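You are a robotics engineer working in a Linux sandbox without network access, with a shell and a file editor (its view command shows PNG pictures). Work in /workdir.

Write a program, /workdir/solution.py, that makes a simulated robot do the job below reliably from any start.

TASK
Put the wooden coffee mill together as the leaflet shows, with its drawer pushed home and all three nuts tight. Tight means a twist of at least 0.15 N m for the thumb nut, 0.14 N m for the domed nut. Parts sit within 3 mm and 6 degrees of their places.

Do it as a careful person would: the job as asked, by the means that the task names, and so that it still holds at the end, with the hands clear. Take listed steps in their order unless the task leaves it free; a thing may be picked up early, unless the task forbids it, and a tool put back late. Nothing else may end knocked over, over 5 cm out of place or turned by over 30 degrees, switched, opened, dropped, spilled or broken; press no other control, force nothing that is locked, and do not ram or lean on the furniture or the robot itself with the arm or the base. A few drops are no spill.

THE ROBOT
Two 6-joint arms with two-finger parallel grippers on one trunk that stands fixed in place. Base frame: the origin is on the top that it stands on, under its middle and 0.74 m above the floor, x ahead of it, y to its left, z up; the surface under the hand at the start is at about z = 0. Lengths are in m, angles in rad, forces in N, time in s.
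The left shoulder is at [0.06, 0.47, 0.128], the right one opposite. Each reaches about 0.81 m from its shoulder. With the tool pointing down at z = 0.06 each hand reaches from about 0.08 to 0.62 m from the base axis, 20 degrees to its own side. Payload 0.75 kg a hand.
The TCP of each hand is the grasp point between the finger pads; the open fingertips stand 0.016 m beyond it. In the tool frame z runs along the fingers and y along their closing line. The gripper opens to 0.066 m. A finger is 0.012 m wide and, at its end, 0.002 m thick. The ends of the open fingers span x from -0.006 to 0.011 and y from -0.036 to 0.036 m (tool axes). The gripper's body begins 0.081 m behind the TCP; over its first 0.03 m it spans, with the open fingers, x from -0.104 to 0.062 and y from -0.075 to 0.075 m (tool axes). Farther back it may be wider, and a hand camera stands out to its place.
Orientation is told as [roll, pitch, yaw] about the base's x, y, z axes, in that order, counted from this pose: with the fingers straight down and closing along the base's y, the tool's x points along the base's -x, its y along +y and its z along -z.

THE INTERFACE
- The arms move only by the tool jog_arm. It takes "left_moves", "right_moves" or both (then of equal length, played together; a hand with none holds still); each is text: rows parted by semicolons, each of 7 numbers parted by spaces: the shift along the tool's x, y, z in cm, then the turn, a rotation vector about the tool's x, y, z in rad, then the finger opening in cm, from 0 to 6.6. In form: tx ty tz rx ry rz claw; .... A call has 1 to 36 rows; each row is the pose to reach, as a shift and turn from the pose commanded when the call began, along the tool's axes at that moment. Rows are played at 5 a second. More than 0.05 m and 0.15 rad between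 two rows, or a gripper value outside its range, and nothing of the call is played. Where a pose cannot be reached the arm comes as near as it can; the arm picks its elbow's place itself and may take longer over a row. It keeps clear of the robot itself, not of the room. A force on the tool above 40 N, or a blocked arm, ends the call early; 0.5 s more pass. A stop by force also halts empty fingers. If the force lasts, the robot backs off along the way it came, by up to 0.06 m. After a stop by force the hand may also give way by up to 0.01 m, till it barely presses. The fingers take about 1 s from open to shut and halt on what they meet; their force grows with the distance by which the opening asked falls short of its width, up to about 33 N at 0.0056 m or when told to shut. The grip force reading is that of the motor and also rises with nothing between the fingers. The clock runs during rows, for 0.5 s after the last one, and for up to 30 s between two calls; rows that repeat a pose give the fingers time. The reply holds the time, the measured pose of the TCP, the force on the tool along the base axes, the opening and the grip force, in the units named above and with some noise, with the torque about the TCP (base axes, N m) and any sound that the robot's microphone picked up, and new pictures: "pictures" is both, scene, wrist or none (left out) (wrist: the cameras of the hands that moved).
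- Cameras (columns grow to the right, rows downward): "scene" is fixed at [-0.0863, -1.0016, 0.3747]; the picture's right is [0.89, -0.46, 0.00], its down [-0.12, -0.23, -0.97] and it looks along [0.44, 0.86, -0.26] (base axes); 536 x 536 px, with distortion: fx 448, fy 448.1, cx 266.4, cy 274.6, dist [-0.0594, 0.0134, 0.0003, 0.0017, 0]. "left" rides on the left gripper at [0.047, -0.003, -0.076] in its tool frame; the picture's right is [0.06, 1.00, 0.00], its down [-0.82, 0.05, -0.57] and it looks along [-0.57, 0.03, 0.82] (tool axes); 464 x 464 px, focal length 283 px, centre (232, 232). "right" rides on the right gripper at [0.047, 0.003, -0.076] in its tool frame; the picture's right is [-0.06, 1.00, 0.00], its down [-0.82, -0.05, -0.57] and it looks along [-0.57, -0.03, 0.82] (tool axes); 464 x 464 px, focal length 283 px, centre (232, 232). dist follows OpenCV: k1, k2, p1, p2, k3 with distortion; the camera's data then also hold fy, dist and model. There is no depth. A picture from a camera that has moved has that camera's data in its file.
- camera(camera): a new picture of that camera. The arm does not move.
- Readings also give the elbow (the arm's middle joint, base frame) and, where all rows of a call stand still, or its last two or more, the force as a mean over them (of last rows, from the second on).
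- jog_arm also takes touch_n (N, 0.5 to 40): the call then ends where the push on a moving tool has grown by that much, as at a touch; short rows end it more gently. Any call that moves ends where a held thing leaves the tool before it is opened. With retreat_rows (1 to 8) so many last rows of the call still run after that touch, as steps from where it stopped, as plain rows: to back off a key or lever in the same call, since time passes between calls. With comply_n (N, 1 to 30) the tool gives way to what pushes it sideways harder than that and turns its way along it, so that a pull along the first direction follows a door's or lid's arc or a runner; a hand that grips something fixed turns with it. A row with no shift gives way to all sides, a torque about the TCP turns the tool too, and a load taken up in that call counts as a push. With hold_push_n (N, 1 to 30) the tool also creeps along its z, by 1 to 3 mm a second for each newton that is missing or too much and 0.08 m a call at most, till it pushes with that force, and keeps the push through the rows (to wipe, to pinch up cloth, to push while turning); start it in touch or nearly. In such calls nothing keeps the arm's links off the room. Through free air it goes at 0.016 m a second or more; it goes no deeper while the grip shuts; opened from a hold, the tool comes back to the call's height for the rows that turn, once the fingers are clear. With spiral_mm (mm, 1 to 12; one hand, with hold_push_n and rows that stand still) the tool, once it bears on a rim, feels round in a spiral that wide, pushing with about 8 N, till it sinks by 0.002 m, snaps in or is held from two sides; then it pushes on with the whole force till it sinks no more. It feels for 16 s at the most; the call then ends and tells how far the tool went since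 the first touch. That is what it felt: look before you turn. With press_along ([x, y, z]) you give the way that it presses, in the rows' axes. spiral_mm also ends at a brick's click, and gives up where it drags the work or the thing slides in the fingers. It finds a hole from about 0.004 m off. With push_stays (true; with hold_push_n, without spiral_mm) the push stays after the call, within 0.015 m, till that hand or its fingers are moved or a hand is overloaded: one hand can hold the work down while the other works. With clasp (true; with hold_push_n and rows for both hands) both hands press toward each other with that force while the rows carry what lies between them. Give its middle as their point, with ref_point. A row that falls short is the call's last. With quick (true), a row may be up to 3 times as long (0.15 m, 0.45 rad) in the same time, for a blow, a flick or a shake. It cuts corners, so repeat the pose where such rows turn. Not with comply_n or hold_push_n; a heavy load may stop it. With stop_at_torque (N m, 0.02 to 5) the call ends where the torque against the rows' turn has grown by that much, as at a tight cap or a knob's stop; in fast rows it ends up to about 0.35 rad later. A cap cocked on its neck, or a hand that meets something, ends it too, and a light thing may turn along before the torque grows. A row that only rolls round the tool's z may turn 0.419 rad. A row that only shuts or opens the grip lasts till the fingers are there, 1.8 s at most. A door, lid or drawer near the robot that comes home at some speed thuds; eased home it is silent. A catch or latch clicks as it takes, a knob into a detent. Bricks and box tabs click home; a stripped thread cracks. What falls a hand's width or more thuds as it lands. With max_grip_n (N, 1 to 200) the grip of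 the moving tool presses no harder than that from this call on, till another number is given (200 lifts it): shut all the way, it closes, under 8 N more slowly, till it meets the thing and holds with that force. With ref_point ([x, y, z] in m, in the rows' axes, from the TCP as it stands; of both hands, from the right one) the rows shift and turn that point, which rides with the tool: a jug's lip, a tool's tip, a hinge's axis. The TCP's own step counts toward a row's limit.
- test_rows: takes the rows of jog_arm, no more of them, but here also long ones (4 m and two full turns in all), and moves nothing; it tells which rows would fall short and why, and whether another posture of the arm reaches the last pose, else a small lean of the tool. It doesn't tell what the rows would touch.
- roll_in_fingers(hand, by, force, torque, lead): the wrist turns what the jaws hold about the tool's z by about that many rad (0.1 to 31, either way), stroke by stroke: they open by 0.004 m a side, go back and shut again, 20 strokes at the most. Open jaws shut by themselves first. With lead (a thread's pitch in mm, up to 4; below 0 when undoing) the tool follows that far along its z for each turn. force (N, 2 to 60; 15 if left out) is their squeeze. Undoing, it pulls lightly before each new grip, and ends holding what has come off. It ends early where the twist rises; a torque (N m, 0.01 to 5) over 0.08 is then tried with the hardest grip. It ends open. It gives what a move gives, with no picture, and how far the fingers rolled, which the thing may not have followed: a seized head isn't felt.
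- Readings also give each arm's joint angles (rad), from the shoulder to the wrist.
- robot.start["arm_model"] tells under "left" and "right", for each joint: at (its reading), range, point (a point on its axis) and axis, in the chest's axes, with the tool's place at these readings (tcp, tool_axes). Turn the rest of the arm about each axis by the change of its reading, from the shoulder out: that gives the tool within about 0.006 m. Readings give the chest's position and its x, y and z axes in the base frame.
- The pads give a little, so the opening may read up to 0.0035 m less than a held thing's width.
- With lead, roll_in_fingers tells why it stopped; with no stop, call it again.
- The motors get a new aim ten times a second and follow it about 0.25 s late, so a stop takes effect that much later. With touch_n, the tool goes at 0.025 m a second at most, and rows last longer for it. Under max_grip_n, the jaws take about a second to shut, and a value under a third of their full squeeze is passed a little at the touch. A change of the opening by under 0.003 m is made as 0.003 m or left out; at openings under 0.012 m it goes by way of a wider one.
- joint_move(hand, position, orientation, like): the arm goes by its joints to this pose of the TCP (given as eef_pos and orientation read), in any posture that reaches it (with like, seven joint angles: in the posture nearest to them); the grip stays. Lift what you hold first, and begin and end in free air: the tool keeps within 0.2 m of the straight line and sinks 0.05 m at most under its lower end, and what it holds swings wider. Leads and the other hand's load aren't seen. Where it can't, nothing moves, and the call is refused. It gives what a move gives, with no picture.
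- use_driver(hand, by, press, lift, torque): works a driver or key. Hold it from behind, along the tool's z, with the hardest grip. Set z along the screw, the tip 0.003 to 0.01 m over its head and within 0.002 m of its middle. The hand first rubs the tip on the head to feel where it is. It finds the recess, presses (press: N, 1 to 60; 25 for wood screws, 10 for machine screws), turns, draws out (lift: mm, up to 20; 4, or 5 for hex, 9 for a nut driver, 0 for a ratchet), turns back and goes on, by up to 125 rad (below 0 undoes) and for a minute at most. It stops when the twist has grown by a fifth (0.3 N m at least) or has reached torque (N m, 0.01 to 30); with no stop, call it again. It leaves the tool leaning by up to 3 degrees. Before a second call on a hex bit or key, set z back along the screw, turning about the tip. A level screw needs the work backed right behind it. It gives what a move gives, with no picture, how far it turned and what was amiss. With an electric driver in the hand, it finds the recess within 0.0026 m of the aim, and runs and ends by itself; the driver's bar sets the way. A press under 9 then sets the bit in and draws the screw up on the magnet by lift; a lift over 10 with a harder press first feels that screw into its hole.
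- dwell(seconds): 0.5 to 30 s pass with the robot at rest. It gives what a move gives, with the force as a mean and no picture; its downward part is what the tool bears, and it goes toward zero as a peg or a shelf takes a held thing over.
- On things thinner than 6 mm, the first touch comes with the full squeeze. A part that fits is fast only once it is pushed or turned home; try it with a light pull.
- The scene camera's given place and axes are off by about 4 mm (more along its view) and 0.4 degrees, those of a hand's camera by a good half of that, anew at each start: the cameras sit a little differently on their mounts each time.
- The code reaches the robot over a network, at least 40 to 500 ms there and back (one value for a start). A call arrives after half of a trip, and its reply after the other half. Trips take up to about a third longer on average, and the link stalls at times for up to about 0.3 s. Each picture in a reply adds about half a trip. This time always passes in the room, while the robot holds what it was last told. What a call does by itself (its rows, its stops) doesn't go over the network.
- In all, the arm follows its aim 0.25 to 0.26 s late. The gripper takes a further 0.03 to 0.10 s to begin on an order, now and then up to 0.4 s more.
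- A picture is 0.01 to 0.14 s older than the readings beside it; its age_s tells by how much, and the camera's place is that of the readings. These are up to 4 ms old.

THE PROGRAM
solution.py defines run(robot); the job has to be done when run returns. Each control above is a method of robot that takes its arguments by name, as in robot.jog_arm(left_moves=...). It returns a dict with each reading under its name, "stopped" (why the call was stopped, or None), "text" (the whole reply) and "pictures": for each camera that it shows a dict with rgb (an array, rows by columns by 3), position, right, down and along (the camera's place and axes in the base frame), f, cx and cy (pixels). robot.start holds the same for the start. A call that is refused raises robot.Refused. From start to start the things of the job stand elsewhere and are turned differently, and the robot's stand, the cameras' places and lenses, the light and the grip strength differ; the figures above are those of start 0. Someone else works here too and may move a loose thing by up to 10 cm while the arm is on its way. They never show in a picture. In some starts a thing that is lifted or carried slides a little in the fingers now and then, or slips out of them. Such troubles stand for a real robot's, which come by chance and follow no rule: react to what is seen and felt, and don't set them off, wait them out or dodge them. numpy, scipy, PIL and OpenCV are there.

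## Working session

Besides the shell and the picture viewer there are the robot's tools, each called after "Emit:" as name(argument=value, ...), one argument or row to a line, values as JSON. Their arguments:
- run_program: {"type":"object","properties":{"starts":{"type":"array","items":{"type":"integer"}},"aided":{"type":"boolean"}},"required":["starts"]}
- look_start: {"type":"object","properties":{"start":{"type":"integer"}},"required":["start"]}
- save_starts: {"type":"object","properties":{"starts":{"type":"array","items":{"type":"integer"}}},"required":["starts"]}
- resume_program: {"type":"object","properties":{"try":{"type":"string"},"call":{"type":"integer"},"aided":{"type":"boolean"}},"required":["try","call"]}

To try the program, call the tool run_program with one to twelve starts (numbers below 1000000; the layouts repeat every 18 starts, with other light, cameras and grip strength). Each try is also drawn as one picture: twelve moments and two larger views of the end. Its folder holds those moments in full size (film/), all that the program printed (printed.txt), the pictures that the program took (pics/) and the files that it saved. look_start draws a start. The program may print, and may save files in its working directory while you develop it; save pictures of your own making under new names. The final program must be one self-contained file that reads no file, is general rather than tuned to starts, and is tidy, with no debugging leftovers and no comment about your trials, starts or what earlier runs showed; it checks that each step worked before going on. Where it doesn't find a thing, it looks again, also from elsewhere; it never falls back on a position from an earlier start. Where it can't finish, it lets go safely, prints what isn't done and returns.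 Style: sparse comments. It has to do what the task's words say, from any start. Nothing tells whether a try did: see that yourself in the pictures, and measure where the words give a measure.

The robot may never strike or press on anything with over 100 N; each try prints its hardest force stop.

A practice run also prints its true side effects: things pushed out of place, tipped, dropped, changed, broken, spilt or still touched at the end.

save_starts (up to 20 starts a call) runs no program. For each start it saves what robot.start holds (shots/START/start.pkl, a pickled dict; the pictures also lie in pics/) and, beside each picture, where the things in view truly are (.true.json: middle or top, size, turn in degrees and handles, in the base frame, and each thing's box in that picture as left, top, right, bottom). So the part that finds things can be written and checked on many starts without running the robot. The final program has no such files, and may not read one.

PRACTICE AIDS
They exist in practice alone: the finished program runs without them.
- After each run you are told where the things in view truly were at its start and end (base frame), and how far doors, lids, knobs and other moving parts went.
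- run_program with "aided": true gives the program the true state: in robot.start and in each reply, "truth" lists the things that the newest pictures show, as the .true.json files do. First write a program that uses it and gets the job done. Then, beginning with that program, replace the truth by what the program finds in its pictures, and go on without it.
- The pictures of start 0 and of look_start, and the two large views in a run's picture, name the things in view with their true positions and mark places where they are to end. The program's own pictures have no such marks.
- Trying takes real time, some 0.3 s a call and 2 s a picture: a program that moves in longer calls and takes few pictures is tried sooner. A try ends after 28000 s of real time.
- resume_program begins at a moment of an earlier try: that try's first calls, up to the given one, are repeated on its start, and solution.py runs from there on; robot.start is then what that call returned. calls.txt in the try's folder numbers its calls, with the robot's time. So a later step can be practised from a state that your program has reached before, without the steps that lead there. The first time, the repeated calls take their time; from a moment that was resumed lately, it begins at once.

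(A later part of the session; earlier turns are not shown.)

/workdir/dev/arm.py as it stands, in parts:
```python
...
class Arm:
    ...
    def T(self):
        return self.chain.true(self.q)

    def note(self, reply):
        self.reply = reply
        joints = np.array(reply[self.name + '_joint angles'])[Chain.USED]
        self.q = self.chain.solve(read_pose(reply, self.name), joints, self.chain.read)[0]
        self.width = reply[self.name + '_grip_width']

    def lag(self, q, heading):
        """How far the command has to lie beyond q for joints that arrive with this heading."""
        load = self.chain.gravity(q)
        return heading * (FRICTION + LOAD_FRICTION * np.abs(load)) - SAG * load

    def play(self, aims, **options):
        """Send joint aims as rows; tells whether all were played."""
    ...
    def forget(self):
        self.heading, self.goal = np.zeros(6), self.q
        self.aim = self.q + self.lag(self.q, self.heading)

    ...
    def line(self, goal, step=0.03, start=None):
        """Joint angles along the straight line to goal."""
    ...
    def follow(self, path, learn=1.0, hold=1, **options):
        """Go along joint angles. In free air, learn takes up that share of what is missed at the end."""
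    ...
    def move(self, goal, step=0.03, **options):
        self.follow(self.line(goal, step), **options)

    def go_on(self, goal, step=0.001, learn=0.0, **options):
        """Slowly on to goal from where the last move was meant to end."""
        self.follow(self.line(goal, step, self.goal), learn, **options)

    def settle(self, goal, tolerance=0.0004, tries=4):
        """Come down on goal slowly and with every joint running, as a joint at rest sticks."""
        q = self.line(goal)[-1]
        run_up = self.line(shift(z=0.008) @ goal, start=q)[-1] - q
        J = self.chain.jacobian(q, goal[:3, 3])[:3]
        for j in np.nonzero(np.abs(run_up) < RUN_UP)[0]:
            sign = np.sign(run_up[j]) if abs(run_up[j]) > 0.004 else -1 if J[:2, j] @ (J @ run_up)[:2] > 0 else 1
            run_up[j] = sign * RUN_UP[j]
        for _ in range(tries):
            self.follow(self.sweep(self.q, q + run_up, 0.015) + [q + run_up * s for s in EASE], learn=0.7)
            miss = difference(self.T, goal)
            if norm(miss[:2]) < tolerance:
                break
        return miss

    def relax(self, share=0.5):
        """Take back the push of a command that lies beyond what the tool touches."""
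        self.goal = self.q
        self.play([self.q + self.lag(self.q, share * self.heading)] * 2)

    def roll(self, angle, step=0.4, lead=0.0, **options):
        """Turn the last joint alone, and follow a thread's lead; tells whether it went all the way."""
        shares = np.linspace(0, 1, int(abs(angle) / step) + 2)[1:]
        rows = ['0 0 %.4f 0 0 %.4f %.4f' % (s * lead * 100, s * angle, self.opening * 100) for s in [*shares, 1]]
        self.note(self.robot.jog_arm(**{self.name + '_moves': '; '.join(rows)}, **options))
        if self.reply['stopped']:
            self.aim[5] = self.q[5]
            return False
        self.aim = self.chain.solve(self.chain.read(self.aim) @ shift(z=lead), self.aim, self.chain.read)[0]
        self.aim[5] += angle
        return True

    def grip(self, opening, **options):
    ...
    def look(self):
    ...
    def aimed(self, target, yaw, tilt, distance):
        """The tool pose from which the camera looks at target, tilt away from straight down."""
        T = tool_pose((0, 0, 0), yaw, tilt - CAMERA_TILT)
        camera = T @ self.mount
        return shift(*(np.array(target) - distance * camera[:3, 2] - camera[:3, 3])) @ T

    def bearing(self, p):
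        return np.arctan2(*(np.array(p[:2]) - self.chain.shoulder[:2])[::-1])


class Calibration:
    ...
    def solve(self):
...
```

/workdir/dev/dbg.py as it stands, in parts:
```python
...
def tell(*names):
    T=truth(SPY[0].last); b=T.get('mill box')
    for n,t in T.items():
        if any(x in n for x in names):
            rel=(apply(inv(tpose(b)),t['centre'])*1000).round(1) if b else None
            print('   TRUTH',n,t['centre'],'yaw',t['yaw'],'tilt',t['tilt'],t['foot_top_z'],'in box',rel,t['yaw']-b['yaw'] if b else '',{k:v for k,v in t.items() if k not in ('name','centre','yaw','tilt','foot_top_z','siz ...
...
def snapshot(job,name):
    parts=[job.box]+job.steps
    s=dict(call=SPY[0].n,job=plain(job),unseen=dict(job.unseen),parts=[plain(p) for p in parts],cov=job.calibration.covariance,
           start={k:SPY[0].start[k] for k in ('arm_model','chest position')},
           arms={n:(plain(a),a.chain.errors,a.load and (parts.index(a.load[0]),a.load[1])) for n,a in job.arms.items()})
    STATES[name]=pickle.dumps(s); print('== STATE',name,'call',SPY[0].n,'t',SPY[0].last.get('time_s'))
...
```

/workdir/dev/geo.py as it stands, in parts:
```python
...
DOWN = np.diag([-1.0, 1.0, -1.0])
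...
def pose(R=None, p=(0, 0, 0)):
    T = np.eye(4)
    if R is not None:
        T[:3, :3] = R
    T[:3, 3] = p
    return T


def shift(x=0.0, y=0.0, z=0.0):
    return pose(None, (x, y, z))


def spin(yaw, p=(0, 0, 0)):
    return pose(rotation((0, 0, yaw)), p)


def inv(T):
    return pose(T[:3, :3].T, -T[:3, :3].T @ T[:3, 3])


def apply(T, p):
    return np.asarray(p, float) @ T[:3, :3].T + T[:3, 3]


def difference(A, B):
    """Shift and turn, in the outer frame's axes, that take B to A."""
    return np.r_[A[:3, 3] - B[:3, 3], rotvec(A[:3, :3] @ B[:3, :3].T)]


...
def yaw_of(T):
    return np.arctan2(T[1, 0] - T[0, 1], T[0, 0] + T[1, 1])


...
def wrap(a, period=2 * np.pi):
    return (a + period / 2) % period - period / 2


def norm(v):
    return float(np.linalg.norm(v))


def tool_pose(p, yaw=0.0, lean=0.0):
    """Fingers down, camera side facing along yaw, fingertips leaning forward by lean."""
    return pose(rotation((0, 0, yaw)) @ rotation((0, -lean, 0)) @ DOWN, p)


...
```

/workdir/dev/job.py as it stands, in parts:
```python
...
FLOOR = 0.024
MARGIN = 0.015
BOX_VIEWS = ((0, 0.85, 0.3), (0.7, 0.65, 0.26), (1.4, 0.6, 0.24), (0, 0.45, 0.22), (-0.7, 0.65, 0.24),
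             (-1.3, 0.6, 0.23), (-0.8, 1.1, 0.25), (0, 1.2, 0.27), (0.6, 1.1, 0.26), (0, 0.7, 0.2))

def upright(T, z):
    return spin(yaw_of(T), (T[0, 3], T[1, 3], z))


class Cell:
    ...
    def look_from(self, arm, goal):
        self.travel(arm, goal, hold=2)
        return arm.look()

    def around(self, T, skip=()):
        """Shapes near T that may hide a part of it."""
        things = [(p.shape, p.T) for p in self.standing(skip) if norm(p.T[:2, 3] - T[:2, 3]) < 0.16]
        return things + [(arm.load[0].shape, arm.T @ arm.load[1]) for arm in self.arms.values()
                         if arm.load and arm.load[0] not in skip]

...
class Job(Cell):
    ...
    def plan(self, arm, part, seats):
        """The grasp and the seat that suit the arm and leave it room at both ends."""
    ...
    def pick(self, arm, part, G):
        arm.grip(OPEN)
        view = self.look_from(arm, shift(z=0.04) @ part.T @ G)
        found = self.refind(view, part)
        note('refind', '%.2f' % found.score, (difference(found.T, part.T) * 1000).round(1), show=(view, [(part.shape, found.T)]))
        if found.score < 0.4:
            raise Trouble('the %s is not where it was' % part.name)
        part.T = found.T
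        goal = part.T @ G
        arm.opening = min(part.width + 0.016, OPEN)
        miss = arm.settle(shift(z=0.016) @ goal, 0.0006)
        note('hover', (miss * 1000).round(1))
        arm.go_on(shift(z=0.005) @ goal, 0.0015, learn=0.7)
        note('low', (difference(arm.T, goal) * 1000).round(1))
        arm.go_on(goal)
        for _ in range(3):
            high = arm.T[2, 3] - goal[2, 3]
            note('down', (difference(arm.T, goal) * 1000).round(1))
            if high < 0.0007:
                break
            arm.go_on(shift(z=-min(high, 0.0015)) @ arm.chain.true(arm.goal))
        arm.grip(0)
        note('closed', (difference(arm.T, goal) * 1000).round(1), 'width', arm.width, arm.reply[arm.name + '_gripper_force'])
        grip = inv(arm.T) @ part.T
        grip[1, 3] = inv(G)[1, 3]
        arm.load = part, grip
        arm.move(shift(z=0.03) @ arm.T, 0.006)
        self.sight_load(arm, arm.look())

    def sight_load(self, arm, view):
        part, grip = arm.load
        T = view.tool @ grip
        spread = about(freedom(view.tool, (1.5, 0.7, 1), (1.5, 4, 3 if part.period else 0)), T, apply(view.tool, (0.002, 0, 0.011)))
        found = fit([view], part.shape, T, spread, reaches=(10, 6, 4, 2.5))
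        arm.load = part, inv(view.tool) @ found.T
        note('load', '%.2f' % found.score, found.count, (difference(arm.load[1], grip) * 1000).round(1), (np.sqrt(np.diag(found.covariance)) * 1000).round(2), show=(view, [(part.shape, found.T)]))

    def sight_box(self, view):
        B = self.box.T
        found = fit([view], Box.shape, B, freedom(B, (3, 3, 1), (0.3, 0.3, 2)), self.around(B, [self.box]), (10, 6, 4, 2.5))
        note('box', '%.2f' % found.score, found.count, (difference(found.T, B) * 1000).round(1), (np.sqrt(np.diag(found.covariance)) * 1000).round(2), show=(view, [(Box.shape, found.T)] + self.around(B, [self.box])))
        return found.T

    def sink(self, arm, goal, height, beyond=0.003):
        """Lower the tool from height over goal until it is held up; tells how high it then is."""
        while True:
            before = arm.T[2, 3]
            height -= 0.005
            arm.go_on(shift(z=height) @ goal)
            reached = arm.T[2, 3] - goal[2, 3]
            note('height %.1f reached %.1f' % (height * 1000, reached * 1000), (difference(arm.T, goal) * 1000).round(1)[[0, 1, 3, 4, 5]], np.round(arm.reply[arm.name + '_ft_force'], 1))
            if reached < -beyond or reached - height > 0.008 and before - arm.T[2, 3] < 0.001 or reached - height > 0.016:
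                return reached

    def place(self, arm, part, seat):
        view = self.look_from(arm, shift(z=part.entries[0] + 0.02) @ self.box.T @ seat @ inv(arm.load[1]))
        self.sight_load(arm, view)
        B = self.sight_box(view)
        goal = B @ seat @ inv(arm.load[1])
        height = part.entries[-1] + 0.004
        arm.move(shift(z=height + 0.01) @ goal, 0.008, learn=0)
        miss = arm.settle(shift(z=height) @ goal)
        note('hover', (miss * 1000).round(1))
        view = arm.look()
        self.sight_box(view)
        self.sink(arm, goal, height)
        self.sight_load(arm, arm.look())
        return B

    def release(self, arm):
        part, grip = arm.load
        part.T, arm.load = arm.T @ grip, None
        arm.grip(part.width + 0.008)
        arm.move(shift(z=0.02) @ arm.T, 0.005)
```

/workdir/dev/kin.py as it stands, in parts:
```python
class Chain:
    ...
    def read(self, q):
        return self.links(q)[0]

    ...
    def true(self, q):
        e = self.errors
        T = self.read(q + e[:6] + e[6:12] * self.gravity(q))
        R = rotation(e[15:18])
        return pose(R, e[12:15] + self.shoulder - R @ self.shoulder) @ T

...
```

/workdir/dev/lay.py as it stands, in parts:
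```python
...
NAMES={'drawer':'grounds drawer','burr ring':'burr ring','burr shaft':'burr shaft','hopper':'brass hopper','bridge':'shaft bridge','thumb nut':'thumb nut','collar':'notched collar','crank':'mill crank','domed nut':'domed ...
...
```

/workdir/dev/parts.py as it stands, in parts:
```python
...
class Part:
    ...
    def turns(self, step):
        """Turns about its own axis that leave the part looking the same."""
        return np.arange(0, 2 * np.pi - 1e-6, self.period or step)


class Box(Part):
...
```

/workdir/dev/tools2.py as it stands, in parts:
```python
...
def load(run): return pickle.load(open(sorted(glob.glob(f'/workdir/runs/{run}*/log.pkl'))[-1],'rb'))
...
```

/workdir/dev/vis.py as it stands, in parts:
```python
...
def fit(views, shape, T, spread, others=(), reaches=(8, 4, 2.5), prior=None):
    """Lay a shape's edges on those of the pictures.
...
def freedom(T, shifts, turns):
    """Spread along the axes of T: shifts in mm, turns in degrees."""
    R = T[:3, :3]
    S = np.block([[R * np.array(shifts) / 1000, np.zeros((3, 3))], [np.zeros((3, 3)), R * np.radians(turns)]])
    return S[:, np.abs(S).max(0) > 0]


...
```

```bash
cd /workdir; python3 - <<'E'
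s=open('dev/arm.py').read()
s=s.replace("def settle(self, goal, tolerance=0.0004, tries=4):","def settle(self, goal, tolerance=0.0004, height=0.002, tries=4):")
s=s.replace("if norm(miss[:2]) < tolerance:","if norm(miss[:2]) < tolerance and abs(miss[2]) < height:")
s=s.replace('''        self.play([self.q + self.lag(self.q, share * self.heading)] * 2)
''','''        self.play([self.q + self.lag(self.q, share * self.heading)] * 2)

    @property
    def twist(self):
        return self.reply[self.name + '_torque'][2]
''')
s=s.replace('''        if self.reply['stopped']:
            self.aim[5] = self.q[5]
            return False
        self.aim = self.chain.solve(self.chain.read(self.aim) @ shift(z=lead), self.aim, self.chain.read)[0]
        self.aim[5] += angle
        return True
''','''        if self.reply['stopped']:
            self.forget()
            return False
        self.aim = self.aim + np.eye(6)[5] * angle
        return True
''')
s=s.replace("step=0.4, lead=0.0, **options","step=0.4, **options").replace("Turn the last joint alone, and follow a thread's lead;","Turn the last joint alone;")
s=s.replace("'0 0 %.4f 0 0 %.4f %.4f' % (s * lead * 100, s * angle,","'0 0 0 0 0 %.4f %.4f' % (s * angle,")
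open('dev/arm.py','w').write(s)

s=open('dev/job.py').read()
a=s.index("    def sight_box(self"); b=s.index("    def sink(self")
s=s[:a]+'''    def sight_box(self, view, B=None):
        """The box as this view shows it; with B, a pose seen a moment ago, only small corrections."""
        if B is None:
            B, spread, reaches = self.box.T, ((4, 4, 1), (0.3, 0.3, 2)), (12, 6, 4, 2.5)
        else:
            spread, reaches = ((0.5, 0.5, 0.4), (0.1, 0.1, 0.2)), (3, 2.5)
        found = fit([view], Box.shape, B, freedom(B, *spread), self.around(B, [self.box]), reaches)
        note('box', '%.2f' % found.score, found.count, (difference(found.T, B) * 1000).round(1), (np.sqrt(np.diag(found.covariance)) * 1000).round(2), show=(view, [(Box.shape, found.T)] + self.around(B, [self.box])))
        self.move_box(upright(found.T, 0))
        return found.T

    def move_box(self, T):
        for part in self.steps:
            if part.mounted:
                part.T = T @ inv(self.box.T) @ part.T
        self.box.T = T

    def overlook(self, arm, T):
        """T drawn back until the camera has the near edge of the box's top in view."""
        camera = T @ arm.mount
        ray = camera[:3, :3] @ (0, -0.8, 1)
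        near = camera[:3, 3] + ray * (0.095 - camera[2, 3]) / ray[2]
        ahead = spin(yaw_of(T @ pose(DOWN)))[:3, 0]
        return shift(*-ahead * max(0, (near - self.box.T[:3, 3]) @ ahead + 0.095)) @ T

'''+s[b:]
a=s.index("    def place(self")
s=s[:a]+'''    def place(self, arm, part, seat):
        above = shift(z=part.entries[0] + 0.02) @ self.box.T @ seat @ inv(arm.load[1])
        view = self.look_from(arm, self.overlook(arm, above))
        self.sight_load(arm, view)
        B = self.sight_box(view)
        goal = B @ seat @ inv(arm.load[1])
        height = part.entries[-1] + 0.004
        over = arm.line(shift(z=part.entries[0] + 0.02) @ goal, 0.02)
        arm.follow(over + arm.line(shift(z=height + 0.01) @ goal, 0.008, over[-1])[1:], learn=0)
        view = arm.look()
        B = self.sight_box(view, B)
        goal = B @ seat @ inv(arm.load[1])
        miss = arm.settle(shift(z=height) @ goal)
        note('hover', (miss * 1000).round(1))
        self.sink(arm, goal, height)
        self.sight_load(arm, arm.look())
        return B

    def release(self, arm):
        part, grip = arm.load
        part.T, arm.load = arm.T @ grip, None
        arm.opening = part.width + 0.008
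        arm.relax(0)
        arm.move(shift(z=0.02) @ arm.T, 0.005)

    def centre_on(self, arm, nut):
        """Put the open fingers round a nut on its thread, wound back for a stroke."""
        arm.opening = nut.width + 0.018
        arm.roll(-WIND - arm.q[5])
        view = arm.look()
        found = fit([view], nut.shape, nut.T, freedom(nut.T, (2.5, 2.5, 1), (0, 0, 0)), self.around(nut.T, [nut]), (10, 6, 4, 2.5))
        note('nut', '%.2f' % found.score, (difference(found.T, nut.T) * 1000).round(1), (np.sqrt(np.diag(found.covariance)) * 1000).round(2), show=(view, [(nut.shape, found.T)]))
        B = self.sight_box(view)
        centre = apply(B @ nut.seat, (0, 0, 0.019))
        note('   by box', (inv(B @ nut.seat) @ found.T)[:3, 3].round(4) * 1000)
        miss = arm.settle(tool_pose(centre, yaw_of(arm.T @ pose(DOWN))), 0.0006, 0.001)
        arm.relax(0)
        note('centred', (miss * 1000).round(1), ((arm.T[:3, 3] - centre) * 1000).round(1))
        return centre

    def screw_on(self, arm, nut):
        arm.relax(0.5)
        arm.roll(WIND - arm.q[5], 0.25, stop_at_torque=0.1)
        nut.T, arm.load, nut.mounted = upright(arm.T @ arm.load[1], (arm.T @ arm.load[1])[2, 3]), None, True
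        arm.grip(nut.width + 0.018)
        arm.relax(0)
        centre = self.centre_on(arm, nut)
        for _ in range(12):
            arm.grip(0)
            note('shut', arm.width, ((arm.T[:3, 3] - centre) * 1000).round(1))
            through = arm.roll(WIND - arm.q[5], 0.25, stop_at_torque=0.1)
            note('stroke', arm.width, ((arm.T[:3, 3] - centre) * 1000).round(1), arm.twist)
            nut.T = shift(z=-0.0009) @ nut.T
            arm.grip(nut.width + 0.009)
            if not through:
                break
            arm.roll(-WIND - arm.q[5])
        for _ in range(2):
            nut.T = self.box.T @ nut.seat
            centre = self.centre_on(arm, nut)
            arm.grip(0)
            arm.roll(0.3, 0.03)
            note('tighten', arm.width, arm.twist, 'lag %.3f' % (arm.aim[5] - arm.q[5]))
            arm.grip(nut.width + 0.009)
        arm.move(shift(z=0.025) @ arm.T, 0.005)
'''
s=s.replace("MARGIN = 0.015\n","MARGIN = 0.015\nWIND = 2.85\n")
open('dev/job.py','w').write(s)
E
cat > dev/m2.py <<'E'
def inspect(job,arm,tilt=0.9):
    c=job.box.T[:3,3]+(0,0,0.14); job.look_from(arm,arm.aimed(c,arm.bearing(c),tilt,0.2))
def main(job,robot):
    arm=job.arms['right']
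    job.steps[4].mounted=True
    for part in job.steps[5:]:
        if part.mounted: continue
        TAG[0]=part.name
        yaw=yaw_of(inv(job.box.T)@job.steps[2].T); note('shaft yaw',np.degrees(yaw))
        G,seat=job.plan(arm,part,[part.seat@spin(a+wrap(yaw,np.pi/2)) for a in part.turns(np.radians(15))])
        job.pick(arm,part,G); tell(NAMES[part.name]); snapshot(job,'hold '+part.name)
        job.place(arm,part,seat); tell(NAMES[part.name],'mill box','burr shaft'); snapshot(job,'on '+part.name)
        if 'nut' in part.name: job.screw_on(arm,part)
        else: job.release(arm); part.mounted=True
        inspect(job,arm); tell('burr shaft',NAMES[part.name],'mill box'); snapshot(job,part.name)
E
python3 - <<'E'
s=open('/workdir/dev/job.py').read()
a=s.index("        arm.go_on(goal)\n"); b=s.index("        arm.grip(0)\n        note('closed'")
s=s[:a]+'''        arm.go_on(goal)
        for _ in range(3):
            before = arm.T[2, 3]
            note('down', (difference(arm.T, goal) * 1000).round(1))
            if before < goal[2, 3] + 0.0015:
                break
            arm.go_on(shift(z=-0.002) @ arm.chain.true(arm.goal))
            if before - arm.T[2, 3] < 0.0003:
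                break
'''+s[b:]
open('/workdir/dev/job.py','w').write(s)
E
./b m2 013 bridge
```

```text
/workdir/runs/013_start4/log.pkl call 192
ok 1266 lines
```

Emit:
resume_program(
  try="013_start4",
  call=192,
  aided=true,
)

```text
start 4: the program ran to its end; ended at 768 s after 164 calls; force stops 1, the hardest at 40 N; side effects: none; picture: runs/018_start4/film.png
truly, at the start (base frame, m): mill box middle [0.227, -0.04, 0.077], turned -83.0 degrees; grounds drawer middle [0.275, 0.27, 0.031], turned -85.0 degrees; burr ring middle [0.389, 0.296, 0.027], turned -85.0 degrees; burr shaft middle [0.383, 0.195, 0.075], turned -85.0 degrees; brass hopper middle [0.259, 0.133, 0.027], turned -85.0 degrees; shaft bridge middle [0.415, -0.33, 0.026], turned -90.0 degrees; notched collar middle [0.295, -0.42, 0.015], turned -90.0 degrees; mill crank middle [0.337, -0.324, 0.04], turned -90.0 degrees; domed nut middle [0.235, -0.37, 0.02], turned -90.0 degrees; thumb nut middle [0.245, -0.25, 0.016], turned -90.0 degrees; thumb nut middle [0.245, -0.31, 0.016], turned -90.0 degrees; mill fittings board middle [0.325, -0.33, 0.011], turned -90.0 degrees; mill parts board middle [0.322, 0.209, 0.012], turned -85.0 degrees; box mill leaflet middle [0.581, -0.419, 0.133], turned -92.0 degrees
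truly, at the end (base frame, m): mill box middle [0.238, 0.02, 0.077], turned -99.0 degrees; grounds drawer middle [0.28, 0.289, 0.031], turned -87.0 degrees; burr ring middle [0.238, 0.019, 0.092], turned -143.0 degrees; burr shaft middle [0.239, 0.02, 0.117], turned -88.0 degrees; brass hopper middle [0.238, 0.018, 0.116], turned -85.0 degrees; shaft bridge middle [0.239, 0.02, 0.138], turned -100.0 degrees; notched collar middle [0.184, -0.107, 0.005], turned -176.0 degrees; mill crank middle [0.334, -0.32, 0.04], turned -90.0 degrees; domed nut middle [0.232, -0.366, 0.02], turned -90.0 degrees; thumb nut middle [0.231, -0.03, 0.147], turned -72.0 degrees; thumb nut middle [0.236, 0.002, 0.117], turned 44.0 degrees; mill parts board middle [0.325, 0.229, 0.012], turned -88.0 degrees; mill fittings board middle [0.322, -0.326, 0.011], turned -90.0 degrees
truly, parts that move: pink cake box right front ear turns from 90 (shut) to 0 (open) degrees: -0 at the start, -0 to -0 on the way, -0 at the end
```

```bash
cd /workdir; cat runs/018*/out.txt | grep -v "shut " | cut -c1-170
```

```text
[192] shaft yaw 1.7138414123151586
[192] plan thumb nut cost 0.41 yaw [45. 84.] lean 0.0
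[195] refind 0.59 [ 1.  -0.8 -0.7  2.1 -2.1 -0. ] <0 v0>
[198] hover [-0.   0.4  0.6  2.1 -2.5 -6.1]
[199] low [-0.8 -1.1  5.3  1.3  5.9  0.6]
[200] down [0.1 0.1 1.6 3.3 3.6 0.2]
[202] closed [ 2.8 -0.7  1.4  0.7 -9.   2.5] width 0.0204 32.9
[204] load 0.60 123 [ -1.7  -0.1  -0.1   4.2 -22.8   0. ] [ 0.23  0.24  0.41 16.63 14.51  0.09] <1 v1>
   TRUTH thumb nut [0.247, -0.252, 0.045] yaw -90.0 tilt 1 [0.039, 0.051] in box [212.9  -6.   45. ] -7.0 
   TRUTH thumb nut2 [0.242, -0.306, 0.016] yaw -90.0 tilt 0 [0.01, 0.022] in box [265.8 -17.5  16. ] -7.0 
== STATE hold thumb nut call 204 t None
[206] load 0.66 121 [ 0.5  0.3 -0.6 -2.3 14.5  0. ] [ 0.17  0.26  0.42 11.25 15.55  0.25] <2 v2>
[206] box 0.62 351 [-0.3 -0.1  0.2  0.7  2.9  2.4] [0.26 0.12 0.26 1.52 2.87 1.7 ] <3 v2>
[208] box 0.59 371 [0.2 0.1 0.  0.  0.3 0.1] [0.15 0.1  0.21 1.11 1.43 1.36] <4 v3>
[212] hover [-0.7 -0.3  1.1 -2.6 -4.9 -1.9]
[213] height 11.0 reached 10.1 [ 0.2 -0.   4.8  6.6  5.6] [0.5 2.4 5.6]
[214] height 6.0 reached 5.3 [-0.2  0.1  5.   8.5  5. ] [-1.6  0.7  5.5]
[215] height 1.0 reached 5.1 [-0.3  0.1  8.   8.2  4.9] [ 1.7  3.5 18.4]
[216] height -4.0 reached 5.0 [-0.3  0.2 19.3  2.1  4.7] [ 1.3  3.6 21.6]
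[217] load 0.73 118 [ 0.6 -0.1 -0.9  9.6 13.7  0. ] [ 0.18  0.25  0.38 10.54 16.39  0.3 ] <5 v4>
   TRUTH mill box [0.227, -0.04, 0.077] yaw -83.0 tilt 0 [0.0, 0.153] in box [ 0.  0. 77.] 0.0 
   TRUTH burr shaft [0.228, -0.039, 0.117] yaw -79.0 tilt 0 [0.054, 0.18] in box [ -0.9   1.1 117. ] 4.0 
   TRUTH thumb nut [0.234, -0.089, 0.153] yaw -51.0 tilt 0 [0.147, 0.159] in box [ 49.5   1.  153. ] 32.0 
   TRUTH thumb nut2 [0.242, -0.306, 0.016] yaw -90.0 tilt 0 [0.01, 0.022] in box [265.8 -17.5  16. ] -7.0 
== STATE on thumb nut call 217 t None
[223] nut 0.65 [-0.2 -0.4 -0.4  0.   0.   0. ] [0.14 0.13 0.32 0.   0.   0.  ] <6 v5>
[223] box 0.85 127 [ 1.7  0.9 -0.1  2.1 -1.2  0.5] [0.33 0.38 0.26 4.04 4.65 2.48] <7 v5>
[223]    by box [ 0.2 -0.7  5. ]
[225] centred [ 0.1  0.2 -0.6  4.6 -0.3  0.6] [ 0.   0.1 -0.9]
[227] stroke 0.0204 [-0.   0.2 -1.4] 0.07
[231] stroke 0.0209 [-0.4 -0.1 -1.4] 0.05
[235] stroke 0.0206 [-0.3 -0.3 -1.7] 0.09
[239] stroke 0.0204 [ 0.  -0.4 -1.7] 0.07
[243] stroke 0.0204 [ 0.  -0.9 -1.4] 0.04
[247] stroke 0.0206 [ 0.   0.4 -1.4] 0.07
  [251] jog_arm NOTE stopped in row 4 (right hand): the torque grew by the amount asked; the commanded pose is now the measured one ['stopped in row 4 (right hand): the t
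[251] stroke 0.0206 [-0.2  0.  -0.7] -0.12
[254] nut 0.64 [-2.  -0.2  0.4  0.   0.   0. ] [0.17 0.17 0.38 0.   0.   0.  ] <8 v6>
[254] box 0.80 145 [  0.1   0.1   0.3   1.8  -2.5 -34.2] [0.24 0.31 0.23 3.17 3.07 2.4 ] <9 v6>
[254]    by box [-0.1 -0.   0.2]
[257] centred [ 0.   0.5 -0.1 -0.2 -2.8  5.5] [ 0.   0.4 -0.4]
[259] tighten 0.0204 0.16 lag 0.017
[262] nut 0.60 [-0.3 -0.   0.4  0.   0.   0. ] [0.17 0.18 0.39 0.   0.   0.  ] <10 v7>
[262] box 0.84 155 [-0.  -0.1  0.1  0.5 -2.  -2. ] [0.23 0.32 0.21 3.29 2.98 2.34] <11 v7>
[262]    by box [-0.1  0.1  0.3]
[264] centred [ 0.6  0.  -0.3 -0.2 -2.8  1.9] [ 0.3 -0.6 -0.5]
[266] tighten 0.0204 0.18 lag 0.015
   TRUTH mill box [0.228, -0.039, 0.077] yaw -85.0 tilt 0 [0.0, 0.153] in box [-0.  0. 77.] 0.0 
   TRUTH burr shaft [0.229, -0.039, 0.117] yaw -81.0 tilt 0 [0.054, 0.18] in box [  0.1   1.  117. ] 4.0 
   TRUTH thumb nut [0.234, -0.089, 0.147] yaw -58.0 tilt 0 [0.141, 0.153] in box [ 50.3   1.6 147. ] 27.0 
   TRUTH thumb nut2 [0.242, -0.306, 0.016] yaw -90.0 tilt 0 [0.01, 0.022] in box [267.2  -9.3  16. ] -5.0 
== STATE thumb nut call 270 t None
[270] shaft yaw 1.7138414123151586
[270] plan thumb nut cost 0.29 yaw [45. 97.] lean 0.0
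[273] refind 0.61 [-1.7  3.7 -0.6  1.5 -2.1  0. ] <12 v9>
[275] hover [ 0.3 -0.4  0.8  0.6 -1.4  2.3]
[276] low [-0.6  0.1  5.1 -0.7 -1.1 -5. ]
[277] down [ 0.1  0.6  1.5  1.8 -1.4 -7.4]
  [279] jog_arm NOTE stopped in row 1 (right hand): the force on the tool passed its limit at 40 N (the readings are from after the stop); the commanded pose is now the m
[279] closed [  1.5   0.4   1.5   6.8 -13.4  -5.5] width 0.0235 0.1
  [280] jog_arm NOTE None ['stops so far: 1, the hardest at 40 N']
[281] load 0.63 121 [ -0.8  -0.1  -0.1  -4.4 -20.6  -0. ] [ 0.23  0.22  0.4  15.09 14.39  0.16] <13 v10>
   TRUTH thumb nut [0.234, -0.089, 0.147] yaw -58.0 tilt 0 [0.141, 0.153] in box [ 50.3   1.6 147. ] 27.0 
   TRUTH thumb nut2 [0.243, -0.308, 0.043] yaw -91.0 tilt 1 [0.037, 0.05] in box [269.3  -8.5  43. ] -6.0 
== STATE hold thumb nut call 281 t None
  [282] jog_arm NOTE None ['stops so far: 1, the hardest at 40 N']
[283] load 0.60 120 [ 0.4  0.1 -0.4  3.9 14.7 -0. ] [ 0.2   0.25  0.42 11.46 17.28  0.23] <14 v11>
[283] box 0.67 321 [-0.4 -0.3  0.2  3.7 -0.2  6.9] [0.24 0.12 0.24 1.41 2.49 1.51] <15 v11>
  [284] jog_arm NOTE None ['stops so far: 1, the hardest at 40 N']
[285] box 0.18 182 [ 0.4 -0.2 -0.   0.1  0.3  0. ] [0.2  0.27 0.3  1.69 1.66 2.82] <16 v12>
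  [286] jog_arm NOTE None ['stops so far: 1, the hardest at 40 N']
  [287] jog_arm NOTE None ['stops so far: 1, the hardest at 40 N']
  [288] jog_arm NOTE None ['stops so far: 1, the hardest at 40 N']
  [289] jog_arm NOTE None ['stops so far: 1, the hardest at 40 N']
[289] hover [-1.6  0.7 -0.4 -1.4  2.4 -0.5]
  [290] jog_arm NOTE None ['stops so far: 1, the hardest at 40 N']
[290] height 11.0 reached 15.2 [-1.3 -0.2  6.8  1.3  1. ] [3.7 9.4 9. ]
  [291] jog_arm NOTE None ['stops so far: 1, the hardest at 40 N']
[291] height 6.0 reached 15.2 [-1.2 -0.2 14.1 -0.8  0.7] [ 4.5  9.2 13.3]
[292] load 0.39 120 [  0.4  -0.6   0.9  -4.6 -16.4  -0. ] [ 0.19  0.3   0.45 19.8  20.32  0.56] <17 v13>
   TRUTH mill box [0.226, 0.007, 0.088] yaw -69.0 tilt 11 [0.0, 0.176] in box [ 0.  0. 88.] 0.0 
   TRUTH burr shaft [0.224, 0.015, 0.128] yaw -78.0 tilt 12 [0.063, 0.193] in box [ -8.2   1.  128. ] -9.0 
   TRUTH thumb nut [0.24, -0.026, 0.167] yaw -42.0 tilt 11 [0.158, 0.176] in box [ 35.8   1.2 167. ] 27.0 
   TRUTH thumb nut2 [0.225, 0.008, 0.166] yaw -27.0 tilt 39 [0.152, 0.18] in box [ -1.3  -0.6 166. ] 42.0 
== STATE on thumb nut call 292 t None
  [293] jog_arm NOTE None ['stops so far: 1, the hardest at 40 N']
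  [294] jog_arm NOTE None ['stops so far: 1, the hardest at 40 N']
  [295] jog_arm NOTE None ['stops so far: 1, the hardest at 40 N']
  [296] jog_arm NOTE None ['stops so far: 1, the hardest at 40 N']
  [297] jog_arm NOTE None ['stops so far: 1, the hardest at 40 N']
[298] nut 0.24 [-0.9 -0.2 -0.1  0.   0.   0. ] [0.17 0.19 0.5  0.   0.   0.  ] <18 v14>
[298] box 0.21 420 [ 0.7 -0.7 -0.6 -2.2  0.6 28.6] [0.28 0.22 0.4  2.43 2.93 2.28] <19 v14>
[298]    by box [-7.4 -6.1 17.8]
  [299] jog_arm NOTE None ['stops so far: 1, the hardest at 40 N']
  [300] jog_arm NOTE None ['stops so far: 1, the hardest at 40 N']
  [301] jog_arm NOTE None ['stops so far: 1, the hardest at 40 N']
  [302] jog_arm NOTE None ['stops so far: 1, the hardest at 40 N']
  [303] jog_arm NOTE None ['stops so far: 1, the hardest at 40 N']
[303] centred [ 0.6 -0.5 -1.2 -3.5 -0.3  0.6] [ 0.7 -0.6 -1.2]
  [304] jog_arm NOTE None ['stops so far: 1, the hardest at 40 N']
  [305] jog_arm NOTE stopped in row 6 (right hand): the torque grew by the amount asked; the commanded pose is now the measured one ['stops so far: 1, the hardest at 40 N
[305] stroke 0.0 [-7.4  2.1 -0.6] 0.0
  [306] jog_arm NOTE None ['stops so far: 1, the hardest at 40 N']
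  [307] jog_arm NOTE None ['stops so far: 1, the hardest at 40 N']
[308] nut 0.29 [ 0.4  0.4 -0.   0.   0.   0. ] [0.18 0.23 0.48 0.   0.   0.  ] <20 v15>
[308] box 0.23 441 [-0.8  0.4 -0.3  2.5  1.6 20.1] [0.25 0.18 0.32 1.87 2.43 1.95] <21 v15>
[308]    by box [-0.2  2.1  0.2]
  [309] jog_arm NOTE None ['stops so far: 1, the hardest at 40 N']
  [310] jog_arm NOTE None ['stops so far: 1, the hardest at 40 N']
  [311] jog_arm NOTE None ['stops so far: 1, the hardest at 40 N']
  [312] jog_arm NOTE None ['stops so far: 1, the hardest at 40 N']
  [313] jog_arm NOTE None ['stops so far: 1, the hardest at 40 N']
[313] centred [ 1.  -0.9 -0.2 -2.5 -3.1 -7.3] [ 0.4 -1.1 -0.8]
  [314] jog_arm NOTE None ['stops so far: 1, the hardest at 40 N']
  [315] jog_arm NOTE None ['stops so far: 1, the hardest at 40 N']
[315] tighten 0.0 0.01 lag 0.011
  [316] jog_arm NOTE None ['stops so far: 1, the hardest at 40 N']
  [317] jog_arm NOTE None ['stops so far: 1, the hardest at 40 N']
[318] nut 0.34 [ 0.2  0.6 -1.1  0.   0.   0. ] [0.19 0.19 0.49 0.   0.   0.  ] <22 v16>
[318] box 0.21 409 [-0.1 -1.5 -0.1 -1.2 -0.7 37.6] [0.27 0.18 0.36 1.97 2.85 2.15] <23 v16>
[318]    by box [-1.8  2.6 -0.9]
  [319] jog_arm NOTE None ['stops so far: 1, the hardest at 40 N']
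  [320] jog_arm NOTE None ['stops so far: 1, the hardest at 40 N']
  [321] jog_arm NOTE None ['stops so far: 1, the hardest at 40 N']
[321] centred [ 0.2 -0.1 -0.1  4.   1.1 -0.7] [-0.7 -1.1  0.1]
  [322] jog_arm NOTE None ['stops so far: 1, the hardest at 40 N']
  [323] jog_arm NOTE None ['stops so far: 1, the hardest at 40 N']
[323] tighten 0.0 0.02 lag 0.013
  [324] jog_arm NOTE None ['stops so far: 1, the hardest at 40 N']
  [325] jog_arm NOTE None ['stops so far: 1, the hardest at 40 N']
  [326] jog_arm NOTE None ['stops so far: 1, the hardest at 40 N']
   TRUTH mill box [0.238, 0.019, 0.077] yaw -99.0 tilt 0 [0.0, 0.153] in box [ 0.  0. 77.] 0.0 
   TRUTH burr shaft [0.239, 0.02, 0.117] yaw -88.0 tilt 1 [0.054, 0.181] in box [ -1.1   0.8 117. ] 11.0 
   TRUTH thumb nut [0.231, -0.03, 0.147] yaw -72.0 tilt 0 [0.141, 0.153] in box [ 49.5   0.8 147. ] 27.0 
   TRUTH thumb nut2 [0.236, 0.002, 0.117] yaw 44.0 tilt 26 [0.105, 0.129] in box [ 17.1   0.7 117. ] 143.0 
== STATE thumb nut call 327 t None
[327] shaft yaw 1.7138414123151577
[327] plan collar cost 0.07 yaw [50. 62.] lean 0.0
  [328] jog_arm NOTE None ['stops so far: 1, the hardest at 40 N']
  [329] jog_arm NOTE None ['stops so far: 1, the hardest at 40 N']
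[330] refind 0.71 [-2.2  1.7  2.9  0.6 -3.7 -0. ] <24 v18>
  [331] jog_arm NOTE None ['stops so far: 1, the hardest at 40 N']
  [332] jog_arm NOTE None ['stops so far: 1, the hardest at 40 N']
[332] hover [-0.1  0.3  0.2 -0.8  4.5 -1.9]
  [333] jog_arm NOTE None ['stops so far: 1, the hardest at 40 N']
[333] low [-0.4 -0.4  5.3  2.1 -0.5 -4.2]
  [334] jog_arm NOTE None ['stops so far: 1, the hardest at 40 N']
[334] down [ 0.7 -0.1  0.8  1.7 -0.6 -4.7]
  [335] jog_arm NOTE None ['stops so far: 1, the hardest at 40 N']
[335] closed [ 0.5  0.1  0.5  1.1 -1.4 -2.7] width 0.0338 33.3
  [336] jog_arm NOTE None ['stops so far: 1, the hardest at 40 N']
[337] load 0.59 197 [ -0.2  -0.1   0.6  10.3 -12.9   3.6] [ 0.16  0.17  0.32 11.44 11.48  5.75] <25 v19>
   TRUTH notched collar [0.29, -0.418, 0.044] yaw -91.0 tilt 0 [0.039, 0.048] in box [423.5 119.7  44. ] 8.0 
== STATE hold collar call 337 t None
  [338] jog_arm NOTE None ['stops so far: 1, the hardest at 40 N']
[339] load 0.72 201 [ 0.5 -0.  -0.8  3.1 27.6 -1.6] [ 0.12  0.15  0.29  9.33 10.51  5.14] <26 v20>
[339] box 0.12 249 [  0.1  -1.4  -0.1   0.2   0.6 -15.8] [0.47 0.4  0.55 3.99 4.58 4.64] <27 v20>
  [340] jog_arm NOTE None ['stops so far: 1, the hardest at 40 N']
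[341] box 0.12 142 [ 0.1 -0.   0.   0.   0.2 -0.2] [0.25 0.29 0.35 1.67 1.67 3.03] <28 v21>
  [342] jog_arm NOTE None ['stops so far: 1, the hardest at 40 N']
  [343] jog_arm NOTE None ['stops so far: 1, the hardest at 40 N']
[343] hover [ 0.1  0.3 -0.2 -0.3  0.6  4.1]
  [344] jog_arm NOTE None ['stops so far: 1, the hardest at 40 N']
[344] height 29.6 reached 26.3 [-0.  -0.2 -3.2  5.6  2.2] [4.4 9.6 4.1]
  [345] jog_arm NOTE None ['stops so far: 1, the hardest at 40 N']
[345] height 24.6 reached 21.4 [ 0.4 -0.5 -1.4  6.8  1.5] [ 5.7 12.4  4.3]
  [346] jog_arm NOTE None ['stops so far: 1, the hardest at 40 N']
[346] height 19.6 reached 17.8 [ 0.5 -0.   0.4  5.9  1. ] [ 5.1 11.7  2.6]
  [347] jog_arm NOTE None ['stops so far: 1, the hardest at 40 N']
[347] height 14.6 reached 12.9 [-0.2 -0.1 -0.6  4.3  0.5] [ 1.8  1.8 -0.7]
  [348] jog_arm NOTE None ['stops so far: 1, the hardest at 40 N']
[348] height 9.6 reached 9.9 [-0.5 -0.2  1.1  3.3  0.1] [1.7 5.  2.9]
  [349] jog_arm NOTE None ['stops so far: 1, the hardest at 40 N']
[349] height 4.6 reached 5.3 [-0.2 -0.2  2.1  5.  -0.5] [ 2.4  8.3 15.2]
  [350] jog_arm NOTE None ['stops so far: 1, the hardest at 40 N']
[350] height -0.4 reached 5.3 [-0.2 -0.2 12.7  1.6 -0.9] [ 3.3  7.3 17.6]
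  [351] jog_arm NOTE None ['stops so far: 1, the hardest at 40 N']
[351] height -5.4 reached 5.0 [-0.2  0.  20.1 -3.5  0.7] [ 2.1  5.1 19.7]
[352] load 0.76 198 [  0.1  -0.   -0.4   5.6 -12.9  15.4] [ 0.11  0.15  0.26  9.19 10.12  4.99] <29 v22>
   TRUTH mill box [0.238, 0.02, 0.077] yaw -99.0 tilt 0 [0.0, 0.153] in box [ 0.  0. 77.] 0.0 
   TRUTH burr shaft [0.239, 0.02, 0.117] yaw -88.0 tilt 1 [0.054, 0.181] in box [ -0.2   1.  117. ] 11.0 
   TRUTH notched collar [0.23, -0.041, 0.157] yaw -80.0 tilt 3 [0.152, 0.163] in box [ 61.5   1.6 157. ] 19.0 
== STATE on collar call 352 t None
  [353] jog_arm NOTE None ['heard: thud', 'stops so far: 1, the hardest at 40 N']
  [354] jog_arm NOTE None ['stops so far: 1, the hardest at 40 N']
  [355] jog_arm NOTE None ['stops so far: 1, the hardest at 40 N']
   TRUTH mill box [0.238, 0.02, 0.077] yaw -99.0 tilt 0 [0.0, 0.153] in box [ 0.  0. 77.] 0.0 
   TRUTH burr shaft [0.239, 0.02, 0.117] yaw -88.0 tilt 1 [0.054, 0.181] in box [ -0.2   1.  117. ] 11.0 
   TRUTH notched collar [0.184, -0.107, 0.005] yaw -176.0 tilt 0 [0.0, 0.009] in box [133.9 -33.5   5. ] -77.0 
== STATE collar call 356 t None
[356] shaft yaw 1.7138414123151575
Traceback (most recent call last):
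  File "solution.py", line 1248, in run
    try: main(job,SPY[0])
         ~~~~^^^^^^^^^^^^
  File "solution.py", line 1260, in main
    G,seat=job.plan(arm,part,[part.seat@spin(a+wrap(yaw,np.pi/2)) for a in part.turns(np.radians(15))])
           ~~~~~~~~^^^^^^^^^^^^^^^^^^^^^^^^^^^^^^^^^^^^^^^^^^^^^^^^^^^^^^^^^^^^^^^^^^^^^^^^^^^^^^^^^^^^
  File "solution.py", line 1035, in plan
    raise Trouble('there is no way to take the %s to its place' % part.name)
<run_path>.Trouble: there is no way to take the crank to its place
```

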